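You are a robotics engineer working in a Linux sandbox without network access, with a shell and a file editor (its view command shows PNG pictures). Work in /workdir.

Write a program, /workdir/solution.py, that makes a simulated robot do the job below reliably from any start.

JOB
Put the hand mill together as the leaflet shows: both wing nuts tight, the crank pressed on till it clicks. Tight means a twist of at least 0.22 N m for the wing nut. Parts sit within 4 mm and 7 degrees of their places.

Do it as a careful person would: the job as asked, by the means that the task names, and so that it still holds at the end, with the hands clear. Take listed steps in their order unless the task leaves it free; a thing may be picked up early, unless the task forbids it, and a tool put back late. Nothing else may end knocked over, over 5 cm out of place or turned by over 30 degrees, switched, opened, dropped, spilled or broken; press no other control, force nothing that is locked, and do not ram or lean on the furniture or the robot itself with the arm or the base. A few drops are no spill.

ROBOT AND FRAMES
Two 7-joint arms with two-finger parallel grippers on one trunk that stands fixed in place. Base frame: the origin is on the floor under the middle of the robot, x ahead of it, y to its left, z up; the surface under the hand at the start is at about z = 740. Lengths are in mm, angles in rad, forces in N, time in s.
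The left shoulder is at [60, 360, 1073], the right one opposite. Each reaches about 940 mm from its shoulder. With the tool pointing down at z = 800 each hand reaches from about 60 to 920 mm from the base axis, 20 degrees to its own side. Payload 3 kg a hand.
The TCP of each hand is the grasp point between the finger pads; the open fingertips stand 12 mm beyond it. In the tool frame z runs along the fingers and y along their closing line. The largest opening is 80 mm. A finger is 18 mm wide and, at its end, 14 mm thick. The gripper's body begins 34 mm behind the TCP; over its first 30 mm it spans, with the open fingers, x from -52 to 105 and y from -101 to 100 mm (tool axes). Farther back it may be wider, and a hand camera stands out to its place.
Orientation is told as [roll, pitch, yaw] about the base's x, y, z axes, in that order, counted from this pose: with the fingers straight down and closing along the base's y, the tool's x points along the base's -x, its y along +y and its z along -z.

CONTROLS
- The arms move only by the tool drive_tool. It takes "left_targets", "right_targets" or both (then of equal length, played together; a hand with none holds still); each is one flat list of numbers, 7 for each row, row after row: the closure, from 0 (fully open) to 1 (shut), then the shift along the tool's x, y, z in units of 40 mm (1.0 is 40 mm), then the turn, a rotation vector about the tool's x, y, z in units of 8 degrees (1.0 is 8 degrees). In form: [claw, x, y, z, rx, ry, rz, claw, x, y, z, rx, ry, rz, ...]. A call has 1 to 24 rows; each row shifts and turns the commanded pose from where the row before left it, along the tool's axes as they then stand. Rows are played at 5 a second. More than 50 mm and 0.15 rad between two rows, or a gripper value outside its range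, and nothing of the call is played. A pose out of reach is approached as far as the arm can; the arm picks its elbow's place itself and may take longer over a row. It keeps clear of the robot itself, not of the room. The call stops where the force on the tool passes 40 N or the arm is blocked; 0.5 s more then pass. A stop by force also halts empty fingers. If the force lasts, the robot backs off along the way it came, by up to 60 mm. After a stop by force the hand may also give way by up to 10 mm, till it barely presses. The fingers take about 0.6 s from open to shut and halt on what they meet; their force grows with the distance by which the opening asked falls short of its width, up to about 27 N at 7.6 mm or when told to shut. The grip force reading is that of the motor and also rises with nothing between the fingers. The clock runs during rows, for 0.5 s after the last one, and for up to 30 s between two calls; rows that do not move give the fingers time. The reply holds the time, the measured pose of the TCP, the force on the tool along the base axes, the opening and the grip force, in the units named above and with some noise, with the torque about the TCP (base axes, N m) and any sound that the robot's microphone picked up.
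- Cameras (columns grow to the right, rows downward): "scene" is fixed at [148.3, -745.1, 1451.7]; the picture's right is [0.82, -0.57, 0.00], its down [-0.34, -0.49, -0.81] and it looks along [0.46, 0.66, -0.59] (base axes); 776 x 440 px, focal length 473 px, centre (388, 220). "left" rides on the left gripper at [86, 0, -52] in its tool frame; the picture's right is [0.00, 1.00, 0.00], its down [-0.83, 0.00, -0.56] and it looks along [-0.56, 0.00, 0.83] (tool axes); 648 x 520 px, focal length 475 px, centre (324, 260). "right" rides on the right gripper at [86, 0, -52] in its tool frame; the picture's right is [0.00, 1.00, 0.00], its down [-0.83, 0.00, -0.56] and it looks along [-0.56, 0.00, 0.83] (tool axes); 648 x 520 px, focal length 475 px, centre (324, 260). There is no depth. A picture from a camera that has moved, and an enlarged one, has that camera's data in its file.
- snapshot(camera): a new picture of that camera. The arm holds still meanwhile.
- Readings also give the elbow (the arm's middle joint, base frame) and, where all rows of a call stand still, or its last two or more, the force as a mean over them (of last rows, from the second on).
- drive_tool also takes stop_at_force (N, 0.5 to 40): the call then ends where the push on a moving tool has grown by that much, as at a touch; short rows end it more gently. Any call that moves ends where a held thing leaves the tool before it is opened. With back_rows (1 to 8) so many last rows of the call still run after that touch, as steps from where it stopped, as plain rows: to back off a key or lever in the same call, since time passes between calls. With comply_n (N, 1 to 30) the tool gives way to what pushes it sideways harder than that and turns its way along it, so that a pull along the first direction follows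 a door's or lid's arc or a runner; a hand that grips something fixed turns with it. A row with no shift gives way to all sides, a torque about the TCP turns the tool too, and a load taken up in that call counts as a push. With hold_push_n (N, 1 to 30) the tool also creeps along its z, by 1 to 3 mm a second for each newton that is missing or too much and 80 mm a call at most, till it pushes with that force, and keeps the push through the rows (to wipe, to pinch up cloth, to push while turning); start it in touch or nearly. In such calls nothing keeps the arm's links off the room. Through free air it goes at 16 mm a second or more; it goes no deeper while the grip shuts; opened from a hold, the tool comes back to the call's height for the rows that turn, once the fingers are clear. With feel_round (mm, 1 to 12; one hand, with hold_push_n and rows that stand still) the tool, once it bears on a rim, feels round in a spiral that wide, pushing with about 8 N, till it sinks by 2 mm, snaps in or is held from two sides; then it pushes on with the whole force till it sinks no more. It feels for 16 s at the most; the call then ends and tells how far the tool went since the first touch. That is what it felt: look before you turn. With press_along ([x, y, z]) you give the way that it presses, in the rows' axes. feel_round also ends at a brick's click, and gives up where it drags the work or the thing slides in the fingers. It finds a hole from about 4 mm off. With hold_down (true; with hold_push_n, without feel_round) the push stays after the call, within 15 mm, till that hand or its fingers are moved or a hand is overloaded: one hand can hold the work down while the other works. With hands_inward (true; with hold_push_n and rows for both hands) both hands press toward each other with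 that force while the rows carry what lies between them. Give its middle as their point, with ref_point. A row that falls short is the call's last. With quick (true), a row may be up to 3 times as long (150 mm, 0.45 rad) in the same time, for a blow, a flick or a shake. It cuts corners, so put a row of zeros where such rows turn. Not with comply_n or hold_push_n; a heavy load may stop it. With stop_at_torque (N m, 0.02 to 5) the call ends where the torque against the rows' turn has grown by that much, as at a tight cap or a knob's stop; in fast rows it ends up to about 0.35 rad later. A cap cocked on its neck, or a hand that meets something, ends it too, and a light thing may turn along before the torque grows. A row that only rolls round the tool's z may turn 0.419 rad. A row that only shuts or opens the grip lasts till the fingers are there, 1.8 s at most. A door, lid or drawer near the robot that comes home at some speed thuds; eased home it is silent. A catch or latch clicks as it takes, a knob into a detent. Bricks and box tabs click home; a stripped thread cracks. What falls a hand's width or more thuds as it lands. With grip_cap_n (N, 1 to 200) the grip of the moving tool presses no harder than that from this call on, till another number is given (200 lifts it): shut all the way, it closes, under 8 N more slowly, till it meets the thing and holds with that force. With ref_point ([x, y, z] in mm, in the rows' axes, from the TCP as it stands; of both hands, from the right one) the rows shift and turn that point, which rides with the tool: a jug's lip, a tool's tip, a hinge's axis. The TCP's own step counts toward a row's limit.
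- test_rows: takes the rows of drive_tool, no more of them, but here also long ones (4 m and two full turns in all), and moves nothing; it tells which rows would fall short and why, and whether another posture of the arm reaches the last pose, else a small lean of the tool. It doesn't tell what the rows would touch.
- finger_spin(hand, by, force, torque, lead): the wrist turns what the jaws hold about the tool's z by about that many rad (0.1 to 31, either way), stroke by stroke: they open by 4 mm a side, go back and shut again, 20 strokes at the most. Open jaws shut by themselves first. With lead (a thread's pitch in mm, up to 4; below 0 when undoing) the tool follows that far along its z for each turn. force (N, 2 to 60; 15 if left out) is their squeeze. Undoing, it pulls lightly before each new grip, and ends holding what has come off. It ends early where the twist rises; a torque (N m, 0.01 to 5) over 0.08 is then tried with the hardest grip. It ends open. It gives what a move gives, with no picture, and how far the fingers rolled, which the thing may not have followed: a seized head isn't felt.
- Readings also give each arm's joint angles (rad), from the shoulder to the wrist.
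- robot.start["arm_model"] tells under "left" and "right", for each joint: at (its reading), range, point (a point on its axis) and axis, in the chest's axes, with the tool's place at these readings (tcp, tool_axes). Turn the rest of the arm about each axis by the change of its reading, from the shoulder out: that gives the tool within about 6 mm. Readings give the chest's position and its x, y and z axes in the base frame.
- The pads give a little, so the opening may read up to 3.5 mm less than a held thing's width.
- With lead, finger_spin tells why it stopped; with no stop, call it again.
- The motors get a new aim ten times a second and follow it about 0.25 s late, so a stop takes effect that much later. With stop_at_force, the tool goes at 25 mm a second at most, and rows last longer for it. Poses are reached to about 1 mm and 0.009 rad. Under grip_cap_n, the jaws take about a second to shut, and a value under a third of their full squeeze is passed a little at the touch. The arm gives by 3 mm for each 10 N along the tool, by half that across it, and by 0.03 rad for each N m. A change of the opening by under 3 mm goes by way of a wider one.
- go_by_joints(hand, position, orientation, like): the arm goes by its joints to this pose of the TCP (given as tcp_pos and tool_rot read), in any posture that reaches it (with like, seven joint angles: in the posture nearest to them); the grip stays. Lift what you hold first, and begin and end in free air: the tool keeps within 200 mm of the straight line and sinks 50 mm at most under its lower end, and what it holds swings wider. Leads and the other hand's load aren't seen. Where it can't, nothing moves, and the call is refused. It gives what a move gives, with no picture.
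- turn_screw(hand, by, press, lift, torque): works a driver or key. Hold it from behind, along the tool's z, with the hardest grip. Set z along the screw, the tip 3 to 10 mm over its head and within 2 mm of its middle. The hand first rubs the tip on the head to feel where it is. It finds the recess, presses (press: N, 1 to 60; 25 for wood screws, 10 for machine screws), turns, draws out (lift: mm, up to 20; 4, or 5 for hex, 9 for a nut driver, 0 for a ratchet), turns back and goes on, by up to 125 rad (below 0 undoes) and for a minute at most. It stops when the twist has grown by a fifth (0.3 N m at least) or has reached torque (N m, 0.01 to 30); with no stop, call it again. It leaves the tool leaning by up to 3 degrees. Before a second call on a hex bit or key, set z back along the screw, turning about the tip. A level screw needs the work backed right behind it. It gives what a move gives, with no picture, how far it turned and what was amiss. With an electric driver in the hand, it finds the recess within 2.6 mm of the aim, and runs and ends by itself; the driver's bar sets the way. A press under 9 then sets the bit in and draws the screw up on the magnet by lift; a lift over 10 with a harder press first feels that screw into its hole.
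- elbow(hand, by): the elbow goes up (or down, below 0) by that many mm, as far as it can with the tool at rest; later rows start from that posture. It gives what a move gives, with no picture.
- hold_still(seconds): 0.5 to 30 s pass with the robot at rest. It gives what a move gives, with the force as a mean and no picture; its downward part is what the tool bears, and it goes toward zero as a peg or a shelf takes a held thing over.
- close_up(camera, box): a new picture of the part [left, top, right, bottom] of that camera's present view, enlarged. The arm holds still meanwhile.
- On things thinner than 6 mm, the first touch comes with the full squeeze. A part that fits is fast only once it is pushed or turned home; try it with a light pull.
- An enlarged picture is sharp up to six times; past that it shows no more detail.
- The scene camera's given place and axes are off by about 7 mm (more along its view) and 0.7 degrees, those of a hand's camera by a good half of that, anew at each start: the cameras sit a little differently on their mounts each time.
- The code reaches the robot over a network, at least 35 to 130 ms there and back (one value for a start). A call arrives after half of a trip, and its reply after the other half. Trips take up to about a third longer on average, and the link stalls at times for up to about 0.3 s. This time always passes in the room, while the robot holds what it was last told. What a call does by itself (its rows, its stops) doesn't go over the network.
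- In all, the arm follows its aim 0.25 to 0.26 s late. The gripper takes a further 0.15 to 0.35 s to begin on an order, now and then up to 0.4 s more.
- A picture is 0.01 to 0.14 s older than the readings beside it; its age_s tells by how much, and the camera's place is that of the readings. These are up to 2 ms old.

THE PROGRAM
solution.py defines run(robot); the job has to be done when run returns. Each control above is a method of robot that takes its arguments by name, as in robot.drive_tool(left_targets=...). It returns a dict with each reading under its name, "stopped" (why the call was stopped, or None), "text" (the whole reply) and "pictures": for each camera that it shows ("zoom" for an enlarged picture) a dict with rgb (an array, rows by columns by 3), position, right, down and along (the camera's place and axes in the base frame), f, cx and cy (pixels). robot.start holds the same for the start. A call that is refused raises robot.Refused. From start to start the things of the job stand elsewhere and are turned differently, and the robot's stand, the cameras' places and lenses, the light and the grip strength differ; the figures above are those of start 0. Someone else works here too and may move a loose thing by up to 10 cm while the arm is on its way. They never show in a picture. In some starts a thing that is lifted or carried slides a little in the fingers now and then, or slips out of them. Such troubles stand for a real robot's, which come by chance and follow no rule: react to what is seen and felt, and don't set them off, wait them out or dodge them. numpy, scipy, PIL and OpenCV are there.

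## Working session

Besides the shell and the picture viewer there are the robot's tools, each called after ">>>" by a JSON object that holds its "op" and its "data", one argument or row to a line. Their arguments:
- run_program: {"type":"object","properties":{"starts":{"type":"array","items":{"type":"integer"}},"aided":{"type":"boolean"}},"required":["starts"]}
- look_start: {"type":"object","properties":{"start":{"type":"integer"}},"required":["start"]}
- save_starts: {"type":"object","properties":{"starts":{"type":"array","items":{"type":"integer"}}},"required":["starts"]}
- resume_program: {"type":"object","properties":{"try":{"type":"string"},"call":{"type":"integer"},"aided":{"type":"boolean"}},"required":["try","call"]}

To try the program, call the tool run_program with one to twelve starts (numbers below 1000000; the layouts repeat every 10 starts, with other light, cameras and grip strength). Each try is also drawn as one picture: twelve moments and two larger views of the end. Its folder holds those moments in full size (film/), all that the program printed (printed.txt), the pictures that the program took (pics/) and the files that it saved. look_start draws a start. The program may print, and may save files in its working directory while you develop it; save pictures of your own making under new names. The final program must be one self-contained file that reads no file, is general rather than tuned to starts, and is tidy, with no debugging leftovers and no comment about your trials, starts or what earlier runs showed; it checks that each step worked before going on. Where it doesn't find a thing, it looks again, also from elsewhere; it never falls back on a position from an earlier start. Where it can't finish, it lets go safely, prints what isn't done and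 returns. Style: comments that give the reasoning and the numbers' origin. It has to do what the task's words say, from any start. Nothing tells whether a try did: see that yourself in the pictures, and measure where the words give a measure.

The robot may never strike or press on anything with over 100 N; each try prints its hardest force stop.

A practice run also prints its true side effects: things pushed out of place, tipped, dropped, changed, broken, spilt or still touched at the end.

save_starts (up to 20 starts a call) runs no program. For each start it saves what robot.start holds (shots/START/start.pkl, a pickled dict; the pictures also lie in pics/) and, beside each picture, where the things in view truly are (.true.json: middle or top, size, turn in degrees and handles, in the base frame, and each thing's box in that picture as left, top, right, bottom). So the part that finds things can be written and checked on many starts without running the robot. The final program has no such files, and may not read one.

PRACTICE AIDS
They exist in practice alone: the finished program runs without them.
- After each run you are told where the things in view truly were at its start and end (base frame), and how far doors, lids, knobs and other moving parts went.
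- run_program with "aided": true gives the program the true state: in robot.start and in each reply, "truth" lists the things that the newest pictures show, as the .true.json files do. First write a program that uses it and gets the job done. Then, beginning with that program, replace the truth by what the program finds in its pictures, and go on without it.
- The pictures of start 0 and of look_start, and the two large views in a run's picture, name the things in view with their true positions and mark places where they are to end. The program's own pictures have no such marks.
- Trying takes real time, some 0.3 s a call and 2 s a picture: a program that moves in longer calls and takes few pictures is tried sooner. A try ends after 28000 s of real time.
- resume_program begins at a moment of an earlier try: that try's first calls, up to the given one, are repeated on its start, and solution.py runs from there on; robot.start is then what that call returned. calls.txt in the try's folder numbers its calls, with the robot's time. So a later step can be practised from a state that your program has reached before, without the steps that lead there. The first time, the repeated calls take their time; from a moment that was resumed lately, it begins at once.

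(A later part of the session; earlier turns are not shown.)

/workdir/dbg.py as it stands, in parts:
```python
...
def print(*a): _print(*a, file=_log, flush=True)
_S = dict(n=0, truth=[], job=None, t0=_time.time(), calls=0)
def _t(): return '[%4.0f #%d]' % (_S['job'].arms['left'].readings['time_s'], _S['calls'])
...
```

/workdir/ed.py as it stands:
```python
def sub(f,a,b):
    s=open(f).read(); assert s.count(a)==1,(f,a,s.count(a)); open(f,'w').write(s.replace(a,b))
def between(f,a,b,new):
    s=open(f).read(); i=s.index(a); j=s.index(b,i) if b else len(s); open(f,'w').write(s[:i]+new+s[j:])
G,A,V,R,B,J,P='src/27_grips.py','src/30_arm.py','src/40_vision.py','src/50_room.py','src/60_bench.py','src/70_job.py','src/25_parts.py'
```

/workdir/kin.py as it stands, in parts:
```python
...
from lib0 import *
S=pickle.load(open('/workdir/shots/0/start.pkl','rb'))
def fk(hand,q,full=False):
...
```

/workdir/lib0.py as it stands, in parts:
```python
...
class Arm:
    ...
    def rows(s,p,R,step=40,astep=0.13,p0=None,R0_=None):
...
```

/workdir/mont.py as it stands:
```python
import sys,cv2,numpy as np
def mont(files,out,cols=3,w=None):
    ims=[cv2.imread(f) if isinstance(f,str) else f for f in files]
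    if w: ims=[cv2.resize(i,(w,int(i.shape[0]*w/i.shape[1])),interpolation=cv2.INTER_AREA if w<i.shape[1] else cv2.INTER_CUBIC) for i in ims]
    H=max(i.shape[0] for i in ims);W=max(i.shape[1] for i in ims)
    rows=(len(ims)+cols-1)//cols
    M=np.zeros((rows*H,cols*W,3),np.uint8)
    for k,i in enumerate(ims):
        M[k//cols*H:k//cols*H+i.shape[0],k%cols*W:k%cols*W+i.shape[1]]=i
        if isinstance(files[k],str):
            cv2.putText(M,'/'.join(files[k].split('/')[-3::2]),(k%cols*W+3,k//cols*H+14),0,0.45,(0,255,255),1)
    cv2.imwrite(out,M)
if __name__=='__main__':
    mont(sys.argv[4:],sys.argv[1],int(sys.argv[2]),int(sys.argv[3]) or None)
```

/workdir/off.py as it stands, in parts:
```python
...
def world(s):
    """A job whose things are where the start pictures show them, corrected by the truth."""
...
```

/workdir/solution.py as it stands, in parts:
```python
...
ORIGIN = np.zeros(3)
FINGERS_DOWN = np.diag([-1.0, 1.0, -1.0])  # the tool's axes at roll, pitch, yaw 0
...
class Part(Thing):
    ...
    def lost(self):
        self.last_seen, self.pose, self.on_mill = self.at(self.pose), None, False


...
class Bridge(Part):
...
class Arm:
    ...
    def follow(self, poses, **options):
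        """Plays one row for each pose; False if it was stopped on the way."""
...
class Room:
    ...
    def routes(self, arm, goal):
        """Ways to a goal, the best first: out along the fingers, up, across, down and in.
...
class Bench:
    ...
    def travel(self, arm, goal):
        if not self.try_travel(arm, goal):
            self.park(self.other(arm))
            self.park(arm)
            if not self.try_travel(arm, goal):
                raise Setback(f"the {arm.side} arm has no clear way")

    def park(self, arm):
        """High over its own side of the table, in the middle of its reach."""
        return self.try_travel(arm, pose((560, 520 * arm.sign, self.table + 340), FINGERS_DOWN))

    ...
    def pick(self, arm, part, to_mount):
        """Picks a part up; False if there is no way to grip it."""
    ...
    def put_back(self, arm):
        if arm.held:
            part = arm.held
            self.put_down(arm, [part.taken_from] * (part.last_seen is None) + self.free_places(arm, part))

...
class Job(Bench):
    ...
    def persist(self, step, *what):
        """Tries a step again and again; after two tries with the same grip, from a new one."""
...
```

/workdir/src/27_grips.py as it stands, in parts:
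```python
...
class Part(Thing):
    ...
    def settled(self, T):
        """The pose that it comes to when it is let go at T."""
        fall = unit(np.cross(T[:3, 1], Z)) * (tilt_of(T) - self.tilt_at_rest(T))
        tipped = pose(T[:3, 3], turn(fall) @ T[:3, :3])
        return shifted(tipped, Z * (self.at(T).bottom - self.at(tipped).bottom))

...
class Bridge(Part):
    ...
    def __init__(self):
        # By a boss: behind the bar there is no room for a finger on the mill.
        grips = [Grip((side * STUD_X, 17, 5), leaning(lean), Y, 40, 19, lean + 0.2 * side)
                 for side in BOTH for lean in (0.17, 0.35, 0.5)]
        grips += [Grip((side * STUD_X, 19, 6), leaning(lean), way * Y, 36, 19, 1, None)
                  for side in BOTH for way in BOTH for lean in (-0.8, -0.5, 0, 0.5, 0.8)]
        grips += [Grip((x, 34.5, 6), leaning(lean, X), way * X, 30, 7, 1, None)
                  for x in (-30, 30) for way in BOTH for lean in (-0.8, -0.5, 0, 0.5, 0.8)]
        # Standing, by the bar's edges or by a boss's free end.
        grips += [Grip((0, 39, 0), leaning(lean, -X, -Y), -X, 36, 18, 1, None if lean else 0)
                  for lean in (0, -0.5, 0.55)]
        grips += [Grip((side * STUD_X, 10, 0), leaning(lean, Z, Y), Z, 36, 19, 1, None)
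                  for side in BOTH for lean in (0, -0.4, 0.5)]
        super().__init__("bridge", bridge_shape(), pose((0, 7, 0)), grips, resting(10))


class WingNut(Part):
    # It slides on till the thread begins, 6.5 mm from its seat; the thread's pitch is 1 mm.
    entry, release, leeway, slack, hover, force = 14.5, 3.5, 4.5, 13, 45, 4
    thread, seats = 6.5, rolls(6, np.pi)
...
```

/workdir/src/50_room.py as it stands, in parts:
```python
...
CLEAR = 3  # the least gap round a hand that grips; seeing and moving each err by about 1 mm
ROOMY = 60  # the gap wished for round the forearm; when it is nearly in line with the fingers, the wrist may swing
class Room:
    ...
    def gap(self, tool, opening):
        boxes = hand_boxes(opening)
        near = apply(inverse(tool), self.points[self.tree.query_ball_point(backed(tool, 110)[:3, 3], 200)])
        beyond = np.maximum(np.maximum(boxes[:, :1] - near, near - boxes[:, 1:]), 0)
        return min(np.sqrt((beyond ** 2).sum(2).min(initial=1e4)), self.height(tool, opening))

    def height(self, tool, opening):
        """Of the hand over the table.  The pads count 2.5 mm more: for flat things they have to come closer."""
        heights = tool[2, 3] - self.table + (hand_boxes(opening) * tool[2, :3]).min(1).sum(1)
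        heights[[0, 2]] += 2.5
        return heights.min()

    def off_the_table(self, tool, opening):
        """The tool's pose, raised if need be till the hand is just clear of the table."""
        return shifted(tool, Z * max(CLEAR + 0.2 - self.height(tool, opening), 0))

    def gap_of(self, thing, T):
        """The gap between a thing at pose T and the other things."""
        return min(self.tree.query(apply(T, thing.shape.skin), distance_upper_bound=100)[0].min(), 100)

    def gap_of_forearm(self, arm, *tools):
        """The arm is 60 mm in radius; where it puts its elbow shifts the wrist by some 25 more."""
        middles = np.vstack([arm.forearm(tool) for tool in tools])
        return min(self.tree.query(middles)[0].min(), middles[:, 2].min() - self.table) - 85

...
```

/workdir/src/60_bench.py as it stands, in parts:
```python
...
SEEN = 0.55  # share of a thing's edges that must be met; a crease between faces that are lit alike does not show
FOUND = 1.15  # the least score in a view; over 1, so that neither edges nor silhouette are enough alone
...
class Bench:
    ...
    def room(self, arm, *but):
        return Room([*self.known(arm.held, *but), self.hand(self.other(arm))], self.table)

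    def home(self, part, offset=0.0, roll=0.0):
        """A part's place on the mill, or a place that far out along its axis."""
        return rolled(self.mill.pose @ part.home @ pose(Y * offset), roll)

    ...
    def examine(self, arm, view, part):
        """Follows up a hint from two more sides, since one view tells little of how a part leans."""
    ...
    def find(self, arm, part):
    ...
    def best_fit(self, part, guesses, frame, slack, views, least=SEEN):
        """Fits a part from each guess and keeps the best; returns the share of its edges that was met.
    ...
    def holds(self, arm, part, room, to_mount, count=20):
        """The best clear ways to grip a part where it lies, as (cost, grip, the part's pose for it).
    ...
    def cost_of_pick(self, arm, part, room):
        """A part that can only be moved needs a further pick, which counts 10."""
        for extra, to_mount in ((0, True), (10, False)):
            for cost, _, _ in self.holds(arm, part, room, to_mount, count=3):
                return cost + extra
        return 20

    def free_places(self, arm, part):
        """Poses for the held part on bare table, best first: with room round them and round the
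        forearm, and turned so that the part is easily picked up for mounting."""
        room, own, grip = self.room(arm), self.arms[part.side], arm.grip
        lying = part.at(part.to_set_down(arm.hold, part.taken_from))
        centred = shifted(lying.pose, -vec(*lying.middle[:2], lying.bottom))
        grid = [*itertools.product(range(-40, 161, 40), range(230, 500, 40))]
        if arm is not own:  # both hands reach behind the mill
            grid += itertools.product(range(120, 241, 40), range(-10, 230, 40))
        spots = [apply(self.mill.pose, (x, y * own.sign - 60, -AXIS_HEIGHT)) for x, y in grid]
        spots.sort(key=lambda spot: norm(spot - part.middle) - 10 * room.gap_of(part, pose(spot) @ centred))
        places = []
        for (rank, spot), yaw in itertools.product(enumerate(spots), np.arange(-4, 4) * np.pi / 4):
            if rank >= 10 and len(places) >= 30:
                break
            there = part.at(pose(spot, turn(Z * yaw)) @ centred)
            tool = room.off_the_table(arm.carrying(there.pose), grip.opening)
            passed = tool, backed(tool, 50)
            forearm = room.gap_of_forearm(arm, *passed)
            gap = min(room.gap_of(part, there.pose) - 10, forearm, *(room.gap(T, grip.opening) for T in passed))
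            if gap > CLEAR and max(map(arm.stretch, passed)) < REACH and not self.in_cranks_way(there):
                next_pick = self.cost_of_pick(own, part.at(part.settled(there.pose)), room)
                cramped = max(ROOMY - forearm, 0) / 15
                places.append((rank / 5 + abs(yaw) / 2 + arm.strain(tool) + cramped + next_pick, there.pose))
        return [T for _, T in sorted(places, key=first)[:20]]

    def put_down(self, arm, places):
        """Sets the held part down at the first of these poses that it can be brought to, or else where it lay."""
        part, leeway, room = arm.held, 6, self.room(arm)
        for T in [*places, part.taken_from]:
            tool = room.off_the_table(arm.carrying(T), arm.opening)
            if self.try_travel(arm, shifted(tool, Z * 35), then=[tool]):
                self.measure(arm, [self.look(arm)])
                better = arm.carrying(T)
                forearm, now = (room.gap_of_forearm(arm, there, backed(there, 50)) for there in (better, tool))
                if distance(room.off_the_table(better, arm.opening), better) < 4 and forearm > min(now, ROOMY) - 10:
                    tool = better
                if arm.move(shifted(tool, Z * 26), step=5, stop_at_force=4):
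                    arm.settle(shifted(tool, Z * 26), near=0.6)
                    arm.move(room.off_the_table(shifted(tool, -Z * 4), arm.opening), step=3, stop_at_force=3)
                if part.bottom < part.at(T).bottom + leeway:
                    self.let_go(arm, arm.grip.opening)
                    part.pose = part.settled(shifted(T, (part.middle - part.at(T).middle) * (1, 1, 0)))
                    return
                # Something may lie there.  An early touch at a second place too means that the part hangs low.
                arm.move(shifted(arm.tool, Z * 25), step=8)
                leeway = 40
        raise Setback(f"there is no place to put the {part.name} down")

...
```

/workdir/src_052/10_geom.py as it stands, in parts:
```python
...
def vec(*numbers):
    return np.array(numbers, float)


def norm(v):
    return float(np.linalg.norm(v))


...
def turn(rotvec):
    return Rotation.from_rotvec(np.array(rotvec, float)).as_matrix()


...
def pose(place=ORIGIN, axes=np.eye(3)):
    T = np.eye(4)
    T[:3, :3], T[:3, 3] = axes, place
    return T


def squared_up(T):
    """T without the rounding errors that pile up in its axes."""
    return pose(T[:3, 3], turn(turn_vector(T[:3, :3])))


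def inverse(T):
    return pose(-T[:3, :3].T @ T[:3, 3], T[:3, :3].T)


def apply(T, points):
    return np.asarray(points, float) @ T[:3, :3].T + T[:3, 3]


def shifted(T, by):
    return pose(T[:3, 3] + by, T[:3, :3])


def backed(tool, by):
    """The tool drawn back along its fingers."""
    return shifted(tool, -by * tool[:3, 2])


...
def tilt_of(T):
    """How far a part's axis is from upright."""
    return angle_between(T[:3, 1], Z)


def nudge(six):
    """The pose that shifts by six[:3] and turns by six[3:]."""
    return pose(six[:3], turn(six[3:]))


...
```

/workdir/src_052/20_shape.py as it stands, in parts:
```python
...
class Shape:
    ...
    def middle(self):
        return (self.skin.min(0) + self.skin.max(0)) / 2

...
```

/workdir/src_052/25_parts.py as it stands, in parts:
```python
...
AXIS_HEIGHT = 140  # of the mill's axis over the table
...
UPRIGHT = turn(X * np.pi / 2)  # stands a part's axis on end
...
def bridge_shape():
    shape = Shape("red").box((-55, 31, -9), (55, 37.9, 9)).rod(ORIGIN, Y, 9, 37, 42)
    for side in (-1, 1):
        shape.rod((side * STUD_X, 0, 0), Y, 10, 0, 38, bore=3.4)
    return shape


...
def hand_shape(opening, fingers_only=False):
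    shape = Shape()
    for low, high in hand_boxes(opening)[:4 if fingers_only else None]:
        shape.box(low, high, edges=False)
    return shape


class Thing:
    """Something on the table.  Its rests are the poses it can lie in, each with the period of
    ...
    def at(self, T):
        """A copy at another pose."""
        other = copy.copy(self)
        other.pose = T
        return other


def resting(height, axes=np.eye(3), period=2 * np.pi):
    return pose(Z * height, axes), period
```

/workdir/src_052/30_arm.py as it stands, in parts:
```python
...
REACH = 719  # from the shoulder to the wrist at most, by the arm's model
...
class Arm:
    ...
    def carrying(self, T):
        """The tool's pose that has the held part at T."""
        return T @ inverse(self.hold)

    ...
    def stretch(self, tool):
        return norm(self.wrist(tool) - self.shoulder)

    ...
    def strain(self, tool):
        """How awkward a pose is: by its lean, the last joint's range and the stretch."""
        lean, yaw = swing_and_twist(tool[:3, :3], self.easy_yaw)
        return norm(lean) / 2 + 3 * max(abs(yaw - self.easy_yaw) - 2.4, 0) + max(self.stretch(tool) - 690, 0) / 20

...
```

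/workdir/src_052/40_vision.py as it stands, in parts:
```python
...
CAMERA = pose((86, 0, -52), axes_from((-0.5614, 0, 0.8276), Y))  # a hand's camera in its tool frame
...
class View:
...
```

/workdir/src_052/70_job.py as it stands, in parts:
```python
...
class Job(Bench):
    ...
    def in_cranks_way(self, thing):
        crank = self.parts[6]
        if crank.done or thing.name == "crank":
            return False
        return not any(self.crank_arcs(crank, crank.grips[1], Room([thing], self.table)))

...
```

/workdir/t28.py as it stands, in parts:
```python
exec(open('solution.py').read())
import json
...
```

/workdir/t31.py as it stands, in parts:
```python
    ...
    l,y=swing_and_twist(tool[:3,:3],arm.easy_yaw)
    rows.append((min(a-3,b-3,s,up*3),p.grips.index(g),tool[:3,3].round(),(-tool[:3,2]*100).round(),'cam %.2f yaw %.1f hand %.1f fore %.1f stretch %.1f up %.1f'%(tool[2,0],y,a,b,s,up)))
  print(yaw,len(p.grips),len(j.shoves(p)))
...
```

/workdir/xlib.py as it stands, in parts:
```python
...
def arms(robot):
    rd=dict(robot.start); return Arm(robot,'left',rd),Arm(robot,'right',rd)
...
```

```bash
cd /workdir; cat > t32.py <<'E'
exec(open('off.py').read())
from PIL import Image
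from multiprocessing import Pool
def load(run,call,count):
    calls=[int(l.split()[0]) for l in open(f'runs/{run}/calls.txt') if 'snapshot' in l or 'close_up' in l]
    fs=sorted((f for f in glob.glob(f'runs/{run}/pics/*.png') if '/000_' not in f),key=lambda f:int(f.split('/')[-1].split('_')[0]))
    k=max(i for i,c in enumerate(calls) if c<=call); out=[]
    for f in fs[k-count+1:k+1]:
        d=json.load(open(f[:-3]+'json')); d['rgb']=np.array(Image.open(f).convert('RGB')); out.append((f.split('_')[-1][:-4],d))
    return out
def case(a):
    s,call,k,truth=a; run=f'054_start{s}'; j=world(s%10)
    l=[l for l in open(f'runs/{run}/log.txt') if '] mill [' in l][0]
    for arm,m in zip(j.arms.values(),re.findall(r'array\((\[.*?\])\)',l)): m=np.array(eval(m)); arm.camera.mount=nudge(m*[1,1,1,1e-3,1e-3,1e-3])
    for p in j.parts: p.pose=None
    def view(side,d):
        arm=j.arms[side]; T=squared_up(pose(d['position'],np.column_stack([d[k] for k in ('right','down','along')])))@inverse(CAMERA)
        return View(d,arm.camera,[Thing('hand',hand_shape(80,True)).at(T)])
    vs=[view(*x) for x in load(run,call,3)]
    j.looks=lambda arm,v: iter(vs[1:]); p=j.parts[k]; sh=[]
    bf=j.best_fit; j.best_fit=lambda *a: (sh.append(bf(*a)),sh[-1])[1]
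    t0=time.time(); r=j.examine(j.arms['left'],vs[0],p)
    return a,r,np.round(sh,2).tolist(),*((p.middle-truth,round(np.degrees(tilt_of(p.pose)))) if r else ()),round(time.time()-t0)
C=[(82,1337,3,(610,336,761)),(82,1360,3,(610,336,761)),(82,1455,3,(610,336,761)),(89,712,3,(657,167,761)),(89,721,3,(657,167,761)),(89,803,3,(657,167,761)),
(82,345,2,(796,258,760)),(82,376,2,(796,258,760)),(80,392,7,(871,1,782)),(80,458,7,(871,1,782)),(80,288,7,(632,-640,792)),(80,331,7,(628,-471,772)),(89,620,3,(640,234,750)),(83,351,2,(886,414,754)),(82,227,1,(665,17,756)),(91,738,4,(644,-103,746))]
with Pool(2) as P:
    for r in P.imap(case,C): print(*r,flush=True)
E
nproc; timeout 500 python3 t32.py
```

```text
2
(82, 1337, 3, (610, 336, 761)) True [0.74] [-0.4 -0.   1.4] 180 6
(82, 1360, 3, (610, 336, 761)) True [0.75] [-0.  -0.5  1.1] 180 5
(82, 1455, 3, (610, 336, 761)) True [0.79] [-0.5 -0.1  0.4] 179 7
(89, 712, 3, (657, 167, 761)) True [0.64] [-0.3  0.1 -0.3] 1 8
(89, 721, 3, (657, 167, 761)) True [0.72] [-0.4  0.2 -0.3] 0 7
(89, 803, 3, (657, 167, 761)) True [0.65] [-1.1 -0.1  0.5] 0 4
(82, 345, 2, (796, 258, 760)) True [0.8] [ 0.3 -0.3 -0.7] 144 7
(82, 376, 2, (796, 258, 760)) True [0.52] [-148.  -239.5   -5.2] 2 12
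(80, 392, 7, (871, 1, 782)) False [] 1
(80, 458, 7, (871, 1, 782)) True [0.5] [ 4.8  1.8 -5.7] 180 6
(80, 288, 7, (632, -640, 792)) True [0.59] [ 0.6 -0.6 -1.7] 169 6
(80, 331, 7, (628, -471, 772)) True [0.55] [ 0.5 -0.7  0.3] 65 6
(89, 620, 3, (640, 234, 750)) True [0.66] [ 0.6 -0.1  0. ] 90 5
(83, 351, 2, (886, 414, 754)) True [0.8] [ 0.2 -0.2  0.3] 180 7
(82, 227, 1, (665, 17, 756)) True [0.73] [ 0.2  0.4 -0.6] 16 6
(91, 738, 4, (644, -103, 746)) True [0.59] [-0.5  0.9  0.7] 115 5
```

```bash
cd /workdir/runs; python3 ../mont.py ../m.jpg 3 520 054_start80/d050* 054_start80/d051* 054_start80/d052* 054_start80/d053* 054_start80/d054* 054_start80/d043*
```

```text
(no output)
```

View /workdir/m.jpg

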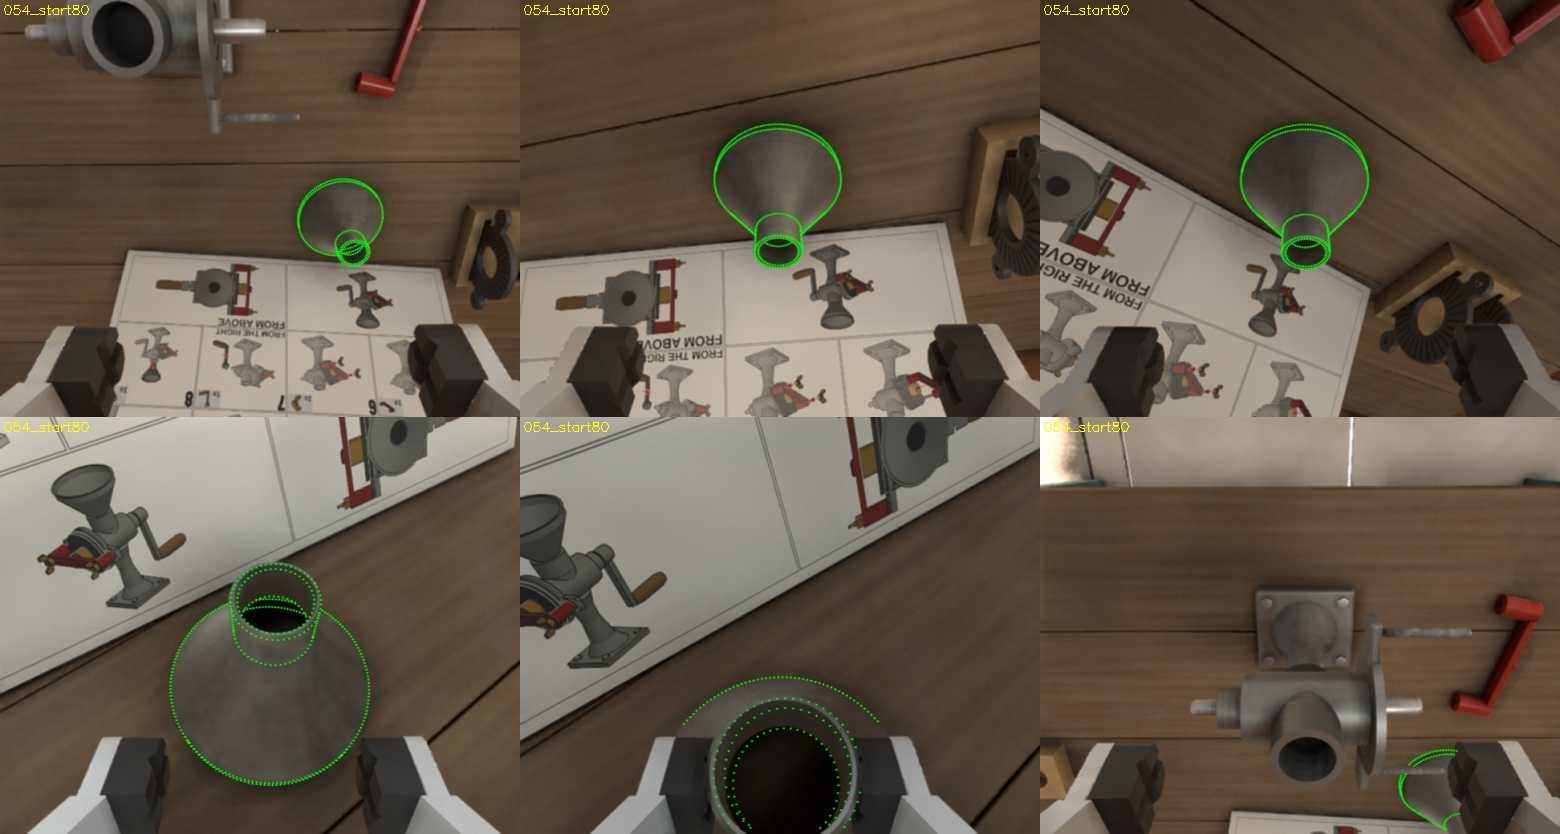

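```bash
cd /workdir; python3 - <<'E'
from ed import *
between(B,"        guesses = [shifted(T, Z * max(self.table - part.at(T).bottom","    def find(self",'''        scores, guesses = zip(*hints)
        least, slack = SEEN - 0.1, [10] * 3 + [0.2] * 3  # less is asked of the edges, as the silhouette has spoken too
        if max(scores) < FOUND or self.best_fit(part, guesses, pose(middle), slack, views, least) <= least:
            return False
        sunk = self.table - part.bottom
        if sunk > 2:  # views from much the same side leave the depth open; the table's top settles it
            on_top = shifted(part.pose, Z * sunk)
            self.best_fit(part, [on_top], pose(part.middle), [10, 10, 0.05, 0.01, 0.01, 0.2], views, least)
        return True

''')
E
timeout 500 python3 t32.py; timeout 400 python3 t24.py "[('way',3,1),('way',3,2),('mill',3,1),('mill',3,2),('way',2,4),('way',2,1)]" 20
```

```text
(82, 1337, 3, (610, 336, 761)) True [0.74] [-0.4 -0.   1.4] 180 5
(82, 1360, 3, (610, 336, 761)) True [0.75] [-0.  -0.5  1.1] 180 4
(82, 1455, 3, (610, 336, 761)) True [0.79] [-0.5 -0.1  0.4] 179 6
(89, 712, 3, (657, 167, 761)) True [0.64] [-0.3  0.1 -0.3] 1 6
(89, 721, 3, (657, 167, 761)) True [0.72] [-0.4  0.1 -0.3] 0 7
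(89, 803, 3, (657, 167, 761)) True [0.65] [-1.1 -0.1  0.5] 0 4
(82, 345, 2, (796, 258, 760)) True [0.81] [ 0.3 -0.3 -0.7] 144 7
(82, 376, 2, (796, 258, 760)) True [0.52] [-148.  -239.5   -5.2] 2 14
(80, 392, 7, (871, 1, 782)) False [] 1
(80, 458, 7, (871, 1, 782)) True [0.5, 0.53] [ 0.3 -0.2  0.8] 180 8
(80, 288, 7, (632, -640, 792)) True [0.59] [ 0.6 -0.6 -1.7] 169 6
(80, 331, 7, (628, -471, 772)) True [0.55] [ 0.5 -0.6  0.1] 64 6
(89, 620, 3, (640, 234, 750)) True [0.66] [ 0.6 -0.1 -0. ] 90 6
(83, 351, 2, (886, 414, 754)) True [0.8] [ 0.2 -0.2  0.3] 180 7
(82, 227, 1, (665, 17, 756)) True [0.73] [ 0.2  0.4 -0.6] 16 6
(91, 738, 4, (644, -103, 746)) True [0.59] [-0.5  0.9  0.7] 115 5
way 3 1 {'shove1': 8, 'direct': 5, 'none': 4, 'own': 2, 'shove2': 1} none: [[13, 78], [113, 76], [37, 63], [53, 70]] 43s
way 3 2 {'own': 19, 'other': 1} none: [] 2s
mill 3 1 {'shove2': 3, 'none': 4, 'direct': 1, 'shove1': 9, 'own': 3} none: [[-28, 19], [39, 46], [13, 24], [36, 22]] 58s
mill 3 2 {'own': 17, 'none': 1, 'shove1': 2} none: [[17, 36]] 31s
way 2 4 {'own': 9, 'none': 5, 'shove1': 3, 'stuck': 1, 'shove2': 2} none: [[250, 423], [99, 64], [175, 252], [85, 109], [238, 431], [102, 97]] 95s
way 2 1 {'neighbour': 7, 'none': 3, 'own': 7, 'shove1': 3} none: [[28, 41], [221, 229], [-16, 41]] 46s
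```

```bash
cd /workdir; cat > t33.py <<'E'
exec(open('off.py').read())
def hold(j,arm,p,k=0):
    H=j.holds(arm,p,j.room(arm,p),False); print(p.name,arm.side,[(round(c,1),p.grips.index(g)) for c,g,T in H[:6]])
    if not H: return
    c,g,T=H[k]; p.pose=p.taken_from=T; arm.held,arm.grip,arm.hold=p,g,inverse(g.pose)
    t0=time.time(); P=j.free_places(arm,p); room=j.room(arm)
    print('  ',len(P),'%.1fs'%(time.time()-t0))
    for T in P[:3]:
        tool=arm.carrying(T); S=p.settled(T)
        print('   ',p.at(T).middle,'tilt %.2f -> %.2f'%(tilt_of(T),tilt_of(S)),'cam %.2f'%tool[2,0],'fore %.0f'%room.gap_of_forearm(arm,tool,backed(tool,50)),'str %.0f'%arm.stretch(tool),'next %.1f'%j.cost_of_pick(j.arms[p.side],p.at(S),room))
    arm.held=None
j=world(0); p=j.parts[7]; j.parts[3].pose=shifted(j.parts[3].pose,Y*150); p.pose=pose((871,1,825),UPRIGHT.T); hold(j,j.arms['left'],p)
j=world(9); p=j.parts[7]; p.pose=pose((760,250,825),UPRIGHT.T); j.parts[5].pose=None; hold(j,j.arms['left'],p)
for s in (2,9):
  j=world(s); p=j.parts[3]
  for q in j.parts[:3]: q.pose=j.home(q); q.on_mill=q.done=True
  for r in p.falls:
    p.pose=pose(j.mill.pose[:3,3]+(0,280,-140),turn(Z*0.7))@r[0]; hold(j,j.arms['left'],p)
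  p=j.parts[4]; p.pose=pose(j.mill.pose[:3,3]+(0,-280,-140))@p.falls[1][0]; hold(j,j.arms['right'],p)
  p=j.parts[5]; p.pose=pose(j.mill.pose[:3,3]+(90,130,-140))@p.falls[1][0]; hold(j,j.arms['left'],p)
j=world(5); p=j.parts[2]; p.pose=pose(j.mill.pose[:3,3]+(60,260,-140),turn(Z*1.57))@p.falls[3][0]; j.parts[3].pose=None; j.parts[0].pose=None; hold(j,j.arms['left'],p)
E
python3 t33.py
```

```text
hopper left [(np.float64(1.4), 6), (np.float64(1.6), 3), (np.float64(1.7), 5), (np.float64(1.7), 6), (np.float64(1.8), 6), (np.float64(2.1), 5)]
   0 1.5s
hopper left [(np.float64(0.4), 3), (np.float64(0.7), 5), (np.float64(0.9), 3), (np.float64(1.1), 5), (np.float64(1.3), 6), (np.float64(1.3), 6)]
   2 1.4s
    [ 610.  -380.   779.2] tilt 1.23 -> 1.12 cam -0.60 fore 52 str 719 next 1.0
    [ 770.  -180.   779.2] tilt 1.23 -> 1.12 cam -0.60 fore 11 str 712 next 10.5
bridge left [(-0.3, 32), (-0.3, 32), (-0.1, 33), (-0.1, 33), (-0.1, 34), (-0.1, 34)]
   20 0.7s
    [650.  260.  809.2] tilt 0.95 -> 1.57 cam 0.81 fore 161 str 657 next 10.1
    [610.  260.  809.2] tilt 0.95 -> 1.57 cam 0.81 fore 162 str 617 next 10.1
    [650.  300.  809.2] tilt 0.95 -> 1.57 cam 0.81 fore 164 str 661 next 10.1
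bridge left [(-0.3, 35), (-0.3, 38), (np.float64(-0.1), 36), (np.float64(-0.1), 39), (np.float64(-0.0), 37), (np.float64(-0.0), 40)]
   20 0.4s
    [610. 300. 758.] tilt 2.19 -> 1.57 cam 0.81 fore 109 str 664 next 1.2
    [610. 340. 758.] tilt 2.19 -> 1.57 cam 0.81 fore 111 str 668 next 1.2
    [650. 340. 758.] tilt 2.19 -> 1.57 cam 0.81 fore 38 str 508 next -0.2
Traceback (most recent call last):
  File "/workdir/t33.py", line 19, in <module>
    p=j.parts[4]; p.pose=pose(j.mill.pose[:3,3]+(0,-280,-140))@p.falls[1][0]; hold(j,j.arms['right'],p)
                                                                              ~~~~^^^^^^^^^^^^^^^^^^^^^
  File "/workdir/t33.py", line 3, in hold
    H=j.holds(arm,p,j.room(arm,p),False); print(p.name,arm.side,[(round(c,1),p.grips.index(g)) for c,g,T in H[:6]])
                                                                             ~~~~~~~~~~~~~^^^
ValueError: <__main__.Grip object at 0x7f8ffbdb0f50> is not in list
```

```bash
cd /workdir; python3 - <<'E'
from ed import *
sub(G,'''bridge_shape(), pose((0, 7, 0)), grips, resting(10))
''','''bridge_shape(), pose((0, 7, 0)), grips, resting(10))

    def to_set_down(self, hold, lay):
        """The hand leans about its closing line, so that has to run along the bar to lay it over."""
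        return super().to_set_down(hold, lay) if abs(hold[1, 0]) > 0.7 else lay
''')
E
sed -i 's/p.grips.index(g))/(p.grips+[g]).index(g))/; s/round(c,1)/round(float(c),1)/' t33.py
cat >> t33.py <<'E'
j=world(0); part=j.parts[7]; j.parts[3].pose=shifted(j.parts[3].pose,Y*150); part.pose=pose((871,1,825),UPRIGHT.T); arm=j.arms['left']
for c,grip,T in j.holds(arm,part,j.room(arm,part),False)[:3]:
  part.pose=part.taken_from=T; arm.held,arm.grip,arm.hold=part,grip,inverse(grip.pose); room=j.room(arm)
  print('grip',part.grips.index(grip),len(j.free_places(arm,part)))
  lying = part.at(part.to_set_down(arm.hold, part.taken_from)); centred = shifted(lying.pose, -vec(*lying.middle[:2], lying.bottom)); rows=[]
  for x,y,yaw in itertools.product(range(-40,241,40),range(-200,300,40),np.arange(8)*np.pi/4):
    there=part.at(pose(apply(j.mill.pose,(x,-y-60,-140)),turn(Z*yaw))@centred); tool=room.off_the_table(arm.carrying(there.pose),grip.opening); passed=tool,backed(tool,50)
    v=room.gap_of_forearm(arm,*passed),room.gap_of(part,there.pose)-10,min(room.gap(T,grip.opening) for T in passed),REACH-max(map(arm.stretch,passed))
    if min(v[:3])>3 and v[3]>0 and not j.in_cranks_way(there): rows.append((x,y,round(j.cost_of_pick(j.arms['right'],part.at(part.settled(there.pose)),room))))
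  print(sorted(set(rows))); arm.held=None
E
python3 t33.py
```

```text
hopper left [(1.4, 6), (1.6, 3), (1.7, 5), (1.7, 6), (1.8, 6), (2.1, 5)]
   0 1.5s
hopper left [(0.4, 3), (0.7, 5), (0.9, 3), (1.1, 5), (1.3, 6), (1.3, 6)]
   2 1.4s
    [ 610.  -380.   779.2] tilt 1.23 -> 1.12 cam -0.60 fore 52 str 719 next 1.0
    [ 770.  -180.   779.2] tilt 1.23 -> 1.12 cam -0.60 fore 11 str 712 next 10.5
bridge left [(-0.3, 32), (-0.3, 32), (-0.1, 33), (-0.1, 33), (-0.1, 34), (-0.1, 34)]
   20 0.7s
    [650. 300. 761.] tilt 0.00 -> 0.00 cam 0.00 fore 147 str 513 next 0.7
    [610. 300. 761.] tilt 0.00 -> 0.00 cam 0.00 fore 157 str 473 next 0.7
    [650. 300. 761.] tilt 0.00 -> 0.00 cam 0.00 fore 147 str 513 next 0.6
bridge left [(-0.3, 35), (-0.3, 38), (-0.1, 36), (-0.1, 39), (-0.0, 37), (-0.0, 40)]
   20 0.4s
    [610. 300. 758.] tilt 2.19 -> 1.57 cam 0.81 fore 109 str 664 next 1.2
    [610. 340. 758.] tilt 2.19 -> 1.57 cam 0.81 fore 111 str 668 next 1.2
    [650. 340. 758.] tilt 2.19 -> 1.57 cam 0.81 fore 38 str 508 next -0.2
wing nut right [(13.5, 1), (14.2, 1), (15.8, 1), (19.5, 1)]
   0 1.0s
wing nut left [(3.3, 1), (3.5, 1), (4.1, 1), (4.1, 1), (4.3, 1), (4.3, 1)]
   20 0.6s
    [610.  380.  752.5] tilt 0.37 -> 0.00 cam 0.81 fore 111 str 639 next 1.3
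    [650.  140.  752.5] tilt 0.37 -> 0.00 cam 0.81 fore 53 str 662 next 1.3
    [650.  380.  752.5] tilt 0.37 -> 0.00 cam 0.81 fore 110 str 677 next 1.3
bridge left [(-0.3, 32), (-0.3, 32), (-0.1, 33), (-0.1, 33), (-0.1, 34), (-0.1, 34)]
   20 0.7s
    [650. 360. 761.] tilt 0.00 -> 0.00 cam 0.00 fore 104 str 509 next 0.7
    [650. 320. 761.] tilt 0.00 -> 0.00 cam 0.00 fore 78 str 511 next 0.7
    [650. 360. 761.] tilt 0.00 -> 0.00 cam 0.00 fore 104 str 509 next 0.6
bridge left [(-0.3, 35), (-0.3, 38), (-0.1, 36), (-0.1, 39), (-0.0, 40), (0.4, 37)]
   20 0.4s
    [610. 360. 758.] tilt 2.19 -> 1.57 cam 0.81 fore 112 str 670 next 1.2
    [610. 320. 758.] tilt 2.19 -> 1.57 cam 0.81 fore 110 str 665 next 1.2
    [610. 400. 758.] tilt 2.19 -> 1.57 cam 0.81 fore 115 str 677 next 1.2
wing nut right [(10.3, 1), (10.5, 1), (10.5, 1), (11.0, 1), (11.0, 1), (11.1, 1)]
   0 0.9s
wing nut left [(3.3, 1), (3.5, 1), (4.1, 1), (4.1, 1), (4.3, 1), (4.3, 1)]
   20 0.6s
    [610.  480.  752.5] tilt 0.37 -> 0.00 cam 0.81 fore 116 str 669 next 1.3
    [650.  240.  752.5] tilt 0.37 -> 0.00 cam 0.81 fore 60 str 658 next 1.3
    [730.  240.  752.5] tilt 0.37 -> 0.00 cam 0.81 fore 38 str 612 next 1.0
hubbed plate left [(0.3, 5), (0.7, 5), (0.7, 5)]
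   20 2.8s
    [690.  170.  760.7] tilt 2.50 -> 3.14 cam 0.20 fore 109 str 506 next 11.2
    [690.  130.  760.7] tilt 2.50 -> 3.14 cam 0.20 fore 85 str 519 next 11.2
    [690.  170.  760.7] tilt 2.50 -> 3.14 cam 0.20 fore 68 str 544 next 11.2
grip 6 0
[(-40, -200, 2), (-40, -200, 11), (-40, -160, 2), (-40, -160, 11), (0, -200, 11), (0, -200, 12), (0, -160, 11), (40, -200, 11), (40, -200, 12), (40, -160, 11), (80, -200, 11), (80, -200, 20), (80, -160, 11), (80, -160, 12), (120, -200, 11), (120, -160, 11), (120, -160, 20), (120, -120, 3), (120, -80, 1), (160, -200, 11), (160, -160, 11), (200, -200, 20), (200, -160, 20)]
grip 3 0
[(-40, -200, 11), (-40, -200, 12), (-40, -160, 11), (-40, -160, 12), (-40, -120, 11), (-40, 120, 11), (0, -200, 11), (0, -200, 12), (0, -160, 11), (0, -160, 20), (40, -200, 11), (40, -200, 12), (40, -160, 11), (80, -200, 11), (80, -160, 11), (80, -160, 12), (120, -200, 11), (120, -160, 11), (120, -160, 20), (120, -120, 13), (120, -80, 1), (160, -200, 11), (160, -200, 20), (160, -160, 11), (160, -160, 20), (200, -200, 20), (200, -160, 20)]
grip 5 0
[(-40, -200, 11), (-40, -200, 12), (-40, -160, 11), (-40, -160, 12), (-40, -120, 11), (0, -200, 11), (0, -200, 12), (0, -160, 11), (0, -160, 20), (40, -200, 11), (40, -200, 12), (40, -160, 11), (40, -160, 12), (80, -200, 11), (80, -200, 20), (80, -160, 11), (80, -160, 12), (120, -200, 11), (120, -200, 20), (120, -160, 11), (120, -160, 20), (120, -120, 13), (120, -80, 1), (160, -200, 11), (160, -200, 20), (160, -160, 11), (160, -160, 20), (200, -200, 20), (200, -160, 20)]
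```

```bash
cd /workdir; python3 - <<'E'
from ed import *
between(B,'    def free_places(self','    def put_down(self','''    def free_places(self, arm, part):
        """Poses for the held part on bare table, best first; as it lay only if there is none for a better rest."""
        better = part.to_set_down(arm.hold, part.taken_from)
        return self.places_for(arm, part.at(better)) or self.places_for(arm, part.at(part.taken_from))

    def places_for(self, arm, part):
        """Places with room round the part and the forearm, where it is turned so as to be easily picked up."""
        room, own, opening = self.room(arm), self.arms[part.side], arm.grip.opening
        centred = shifted(part.pose, -vec(*part.middle[:2], part.bottom))
        grid = [*itertools.product(range(-40, 161, 40), range(230, 500, 40))]
        if arm is not own:  # both hands reach behind the mill
            grid += itertools.product(range(120, 241, 40), range(-130, 230, 40))
        spots = [apply(self.mill.pose, (x, y * own.sign - 60, -AXIS_HEIGHT)) for x, y in grid]
        spots.sort(key=lambda spot: norm(spot - arm.held.middle) - 10 * room.gap_of(part, pose(spot) @ centred))
        places = []
        for (rank, spot), yaw in itertools.product(enumerate(spots), np.arange(-4, 4) * np.pi / 4):
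            if rank >= 10 and len(places) >= 30:
                break
            there = part.at(pose(spot, turn(Z * yaw)) @ centred)
            tool = room.off_the_table(arm.carrying(there.pose), opening)
            passed = tool, backed(tool, 50)
            forearm = room.gap_of_forearm(arm, *passed)
            gap = min(room.gap_of(part, there.pose) - 10, forearm, *(room.gap(T, opening) for T in passed))
            if gap > CLEAR and max(map(arm.stretch, passed)) < REACH and not self.in_cranks_way(there):
                next_pick = self.cost_of_pick(own, part.at(part.settled(there.pose)), room)
                cramped = max(ROOMY - forearm, 0) / 15
                places.append((min(rank, 10) / 5 + abs(yaw) / 2 + arm.strain(tool) + cramped + next_pick, there.pose))
        return [T for _, T in sorted(places, key=first)[:20]]

''')
E
sed -i '/^j=world(0); part=j.parts\[7\]/,$d' t33.py; python3 t33.py | grep -A3 'right\|hopper'; awk 'length>120' src/*.py; git status 2>/dev/null | head -1
```

```text
hopper left [(1.4, 6), (1.6, 3), (1.7, 5), (1.7, 6), (1.8, 6), (2.1, 5)]
   3 2.3s
    [ 770.  -100.   772.9] tilt 1.07 -> 1.12 cam 0.81 fore 53 str 700 next 1.0
    [ 770.  -140.   772.9] tilt 1.07 -> 1.12 cam 0.81 fore 26 str 716 next 0.7
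--
hopper left [(0.4, 3), (0.7, 5), (0.9, 3), (1.1, 5), (1.3, 6), (1.3, 6)]
   7 2.2s
    [ 610.  -380.   779.2] tilt 1.23 -> 1.12 cam -0.60 fore 52 str 719 next 1.0
    [770.  100.  779.2] tilt 1.23 -> 1.12 cam -0.60 fore 41 str 644 next 3.0
--
wing nut right [(13.5, 1), (14.2, 1), (15.8, 1), (19.5, 1)]
   0 2.8s
wing nut left [(3.3, 1), (3.5, 1), (4.1, 1), (4.1, 1), (4.3, 1), (4.3, 1)]
   20 0.6s
--
wing nut right [(10.3, 1), (10.5, 1), (10.5, 1), (11.0, 1), (11.0, 1), (11.1, 1)]
   0 2.0s
wing nut left [(3.3, 1), (3.5, 1), (4.1, 1), (4.1, 1), (4.3, 1), (4.3, 1)]
   20 0.5s
```

```bash
cd /workdir; cat > t34.py <<'E'
exec(open('off.py').read())
for s in (2,9):
 j=world(s)
 for q in j.parts[:3]: q.pose=j.home(q); q.on_mill=q.done=True
 j.parts[3].pose=j.home(j.parts[3])
 for off in ((0,-280),(-60,-190),(100,-100)):
  part=j.parts[4]; part.pose=pose(j.mill.pose[:3,3]+(*off,-140))@part.falls[1][0]; arm=j.arms['right']
  for c,grip,T in j.holds(arm,part,j.room(arm,part),False)[:1]:
    part.pose=part.taken_from=T; arm.held,arm.grip,arm.hold=part,grip,inverse(grip.pose); room=j.room(arm)
    P=j.free_places(arm,part)
    print(s,off,'cost %.1f'%c,'gap',room.gap_of(part,T).round(),(T@grip.pose)[:3,2]*100,'h',room.height(T@grip.pose,grip.opening),len(P),[(part.at(T).middle.round().tolist(),round(tilt_of(T),1),round(j.cost_of_pick(j.arms['left'],part.at(part.settled(T)),room))) for T in P[:2]])
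    if not P:
     centred = shifted(part.pose, -vec(*part.middle[:2], part.bottom)); rows=[]
     for x,y,yaw in itertools.product(range(-40,241,40),range(-130,500,40),np.arange(8)*np.pi/4):
      there=part.at(pose(apply(j.mill.pose,(x,y-60,-140)),turn(Z*yaw))@centred); tool=room.off_the_table(arm.carrying(there.pose),grip.opening); passed=tool,backed(tool,50)
      v=room.gap_of_forearm(arm,*passed),room.gap_of(part,there.pose)-10,min(room.gap(T,grip.opening) for T in passed),REACH-max(map(arm.stretch,passed))
      if min(v[:3])>3 and v[3]>0: rows.append((x,y,j.in_cranks_way(there)))
     print(sorted(set(rows)))
    arm.held=None
E
python3 t34.py
```

```text
2 (0, -280) cost 13.5 gap 2.0 [  0.   52.3 -85.3] h 2.86628272083032 8 [([610.0, 260.0, 747.0], 1.6, 13), ([610.0, 220.0, 747.0], 1.6, 13)]
2 (-60, -190) cost 8.2 gap 49.0 [ 29.6  -0.  -95.5] h -1.9731781087813403 9 [([650.0, 140.0, 753.0], 0.6, 1), ([610.0, 260.0, 753.0], 0.6, 1)]
2 (100, -100) cost 13.0 gap 37.0 [-21.4  12.4 -96.9] h 1.5155786224841385 11 [([610.0, 180.0, 747.0], 1.6, 13), ([610.0, 220.0, 747.0], 1.6, 14)]
9 (0, -280) cost 10.3 gap 53.0 [  0.   24.7 -96.9] h 1.5155786224842522 0 []
[(-40, -130, False)]
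9 (-60, -190) cost 10.3 gap 85.0 [ 24.7   0.  -96.9] h 1.5155786224841385 0 []
[(-40, -130, False)]
```

```bash
cd /workdir; cat > drops2.py <<'E'

def _stand(self, part, tilt):
    """The test stands a part on a rare rest, and the program has to go on from there."""
    arm = self.arms[part.side]; grips = part.grips
    if arm.held: self.put_back(arm)
    if isinstance(part, Bridge):
        part.grips = [g for g in grips if abs(g.pose[0, 1]) > .9 and (g.pose[1, 2] < -.4 if tilt == 0 else g.pose[1, 2] > .6) and g.pose[1, 0] * (1 if tilt == 0 else -1) > 0 and abs(g.pose[1, 2]) < .8]
        try: self.persist(lambda: self.pick(arm, part, False))
        finally: part.grips = grips
        if not arm.held: return print('dev: no grip to stand it')
        T = arm.hold; lean = 0.95 if tilt == 0 else 0.8
        stood = pose(ORIGIN, turn(Y * lean) @ FINGERS_DOWN) @ T
        print('dev: standing it at', tilt_of(stood))
        self.put_down(arm, self.places_for(arm, part.at(stood)))
    self.park(arm); part.lost()
def _assemble(self):
    self.persist(self.find_mill, [self.view(self.arms[side], self.robot.start["pictures"][side]) for side in ("right", "left")])
    self.persist(self.survey)
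    for part in self.parts[3:6]: self.persist(self.make_room, part)
    global PATIENCE
    PATIENCE = 12; rng = _S['rng']; broken = False
    n = int(round(self.leaflet.middle[1] + self.parts[0].middle[1] + self.arms['left'].camera.f * 10)) % len(PLANS); print('PLAN', n)
    for i, drops, mount in PLANS[n]:
        part = self.parts[i]; arm = self.arms[part.side]
        if _time.time() - _S['t0'] > LIMIT: break
        try:
            for mode in [*drops, None]:
                if mode in ('bosses', 'bar'):
                    _stand(self, part, 0 if mode == 'bosses' else np.pi); continue
                t0 = arm.readings['time_s']
                self.persist(self._take, part)
                print(_t(), '#### %s in mounting grip after %.0f s' % (part.name, arm.readings['time_s'] - t0))
                if mode is None or _time.time() - _S['t0'] > LIMIT: break
                if mode == 'take': continue
                try:
                    if mode == 'hub':
                        T = pose(apply(self.mill.pose, (rng.uniform(20, 110), rng.uniform(150, 300), -85)), turn(-X * 0.6))
                        self.travel(arm, arm.carrying(T)); _S['drop'] = 0; arm.follow([arm.tool] * 2)
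                    goal = arm.carrying(self.home(part, part.entry + 16, arm.grip.roll))
                    n = len(next(self.room(arm).routes(arm, goal)))
                    _S['drop'] = rng.uniform(1, n * 1.2)
                    self.travel(arm, goal); _S['drop'] = 0; arm.follow([arm.tool] * 2)
                except Setback as e: print('dev:', e); _S['drop'] = None
            if mount and not broken: self.persist(self.mount, part)
            else: self.put_back(arm)
        except Setback as e:
            print(_t(), '#### UNRECOVERED', e)
            if mount: broken = True
            if part.pose is None and part.last_seen is not None and 'to be seen' not in str(e): part.pose = part.last_seen.pose
        self.park(arm)
Job.assemble = _assemble
E
cat > mksafe.py <<'E'
import sys,glob
src=''.join(open(f).read() for f in sorted(glob.glob('src/*.py')))
h=open('dbg.py').read()+'\n'+''.join(open(f).read()+'\n' for f in sys.argv[1:])
open('solution.py','w').write(src+'\n\n_PRACTICE = '+repr(h)+'''
_plain_run = run


def run(robot):
    globals()["run"] = _plain_run
    if "truth" in robot.start:  # practice with the aids only
        exec(_PRACTICE, globals())
    globals()["run"](robot)
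''')
exec(open('solution.py').read()); exec(h)
E
cat > x.py <<'E'
PLANS=[[(0,[],1),(1,[],1),(2,[],1),(3,['bosses'],1),(4,['d','d'],1),(5,['d','d'],0)],
 [(3,['bar','take','d'],0),(2,['hub','d'],0),(7,['d','d'],0),(4,['d'],0)],
 [(7,['d','d','d'],0),(2,['hub','d'],0),(3,['bar'],0),(6,['d'],0)]]
LIMIT=1550; SEED=1
E
python3 mksafe.py x.py drops.py drops2.py; rm -f log.txt; cat > t35.py <<'E'
exec(open('off.py').read())
p=Bridge()
for tilt in (0,np.pi):
  G=[g for g in p.grips if abs(g.pose[0, 1]) > .9 and (g.pose[1, 2] < -.4 if tilt == 0 else g.pose[1, 2] > .6) and g.pose[1, 0] * (1 if tilt == 0 else -1) > 0 and abs(g.pose[1, 2]) < .8]
  for g in G: print(tilt,p.grips.index(g),g.pose[:3,2]*100,g.pose[:3,0]*100,tilt_of(pose(ORIGIN, turn(Y * (0.95 if tilt==0 else .8)) @ FINGERS_DOWN) @ inverse(g.pose)))
import pickle; print(pickle.load(open('shots/0/start.pkl','rb')).keys())
E
python3 t35.py; grep -n "truth" dbg.py | head -3 | cut -c1-150
```

```text
0 2 [ -0.  -47.9 -87.8] [  0.   87.8 -47.9] 0.12079632679489663
0 5 [ -0.  -47.9 -87.8] [  0.   87.8 -47.9] 0.12079632679489663
3.141592653589793 6 [  0.   71.7 -69.7] [  0.  -69.7 -71.7] 3.11238898038469
3.141592653589793 12 [  0.   71.7 -69.7] [  0.  -69.7 -71.7] 3.11238898038469
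dict_keys(['stopped', 'text', 'time_s', 'left_tcp_pos', 'left_tool_rot', 'left_force', 'left_torque', 'left_opening', 'left_grasp_force', 'left_joint angles', 'left_elbow', 'right_tcp_pos', 'right_tool_rot', 'right_force', 'right_torque', 'right_opening', 'right_grasp_force', 'right_joint angles', 'right_elbow', 'chest position', 'chest axes', 'pictures', 'arm_model'])
8:_S = dict(n=0, truth=[], job=None, t0=_time.time(), calls=0)
18:def _truth(thing):
19:    c = [t for t in _S['truth'] if thing.name.split()[0] in t['name']] if thing.name != 'mill' and thing.pose is not None else []
```

```bash
cd /workdir; sed -i 's/ \* (1 if tilt == 0 else -1) > 0/ > 0/; s/lean = 0.95 if tilt == 0 else 0.8/lean = 0.95 if tilt == 0 else -0.64/' drops2.py; sed -i 's/ \* (1 if tilt == 0 else -1) > 0/ > 0/; s/else .8))/else -.64))/' t35.py; python3 t35.py | head -4; python3 mksafe.py x.py drops.py drops2.py; rm -f log.txt; cp -r src src_055
```

```text
0 2 [ -0.  -47.9 -87.8] [  0.   87.8 -47.9] 0.12079632679489663
0 5 [ -0.  -47.9 -87.8] [  0.   87.8 -47.9] 0.12079632679489663
3.141592653589793 9 [  0.   71.7 -69.7] [ 0.  69.7 71.7] 3.0107963267948965
3.141592653589793 15 [  0.   71.7 -69.7] [ 0.  69.7 71.7] 3.0107963267948965
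```

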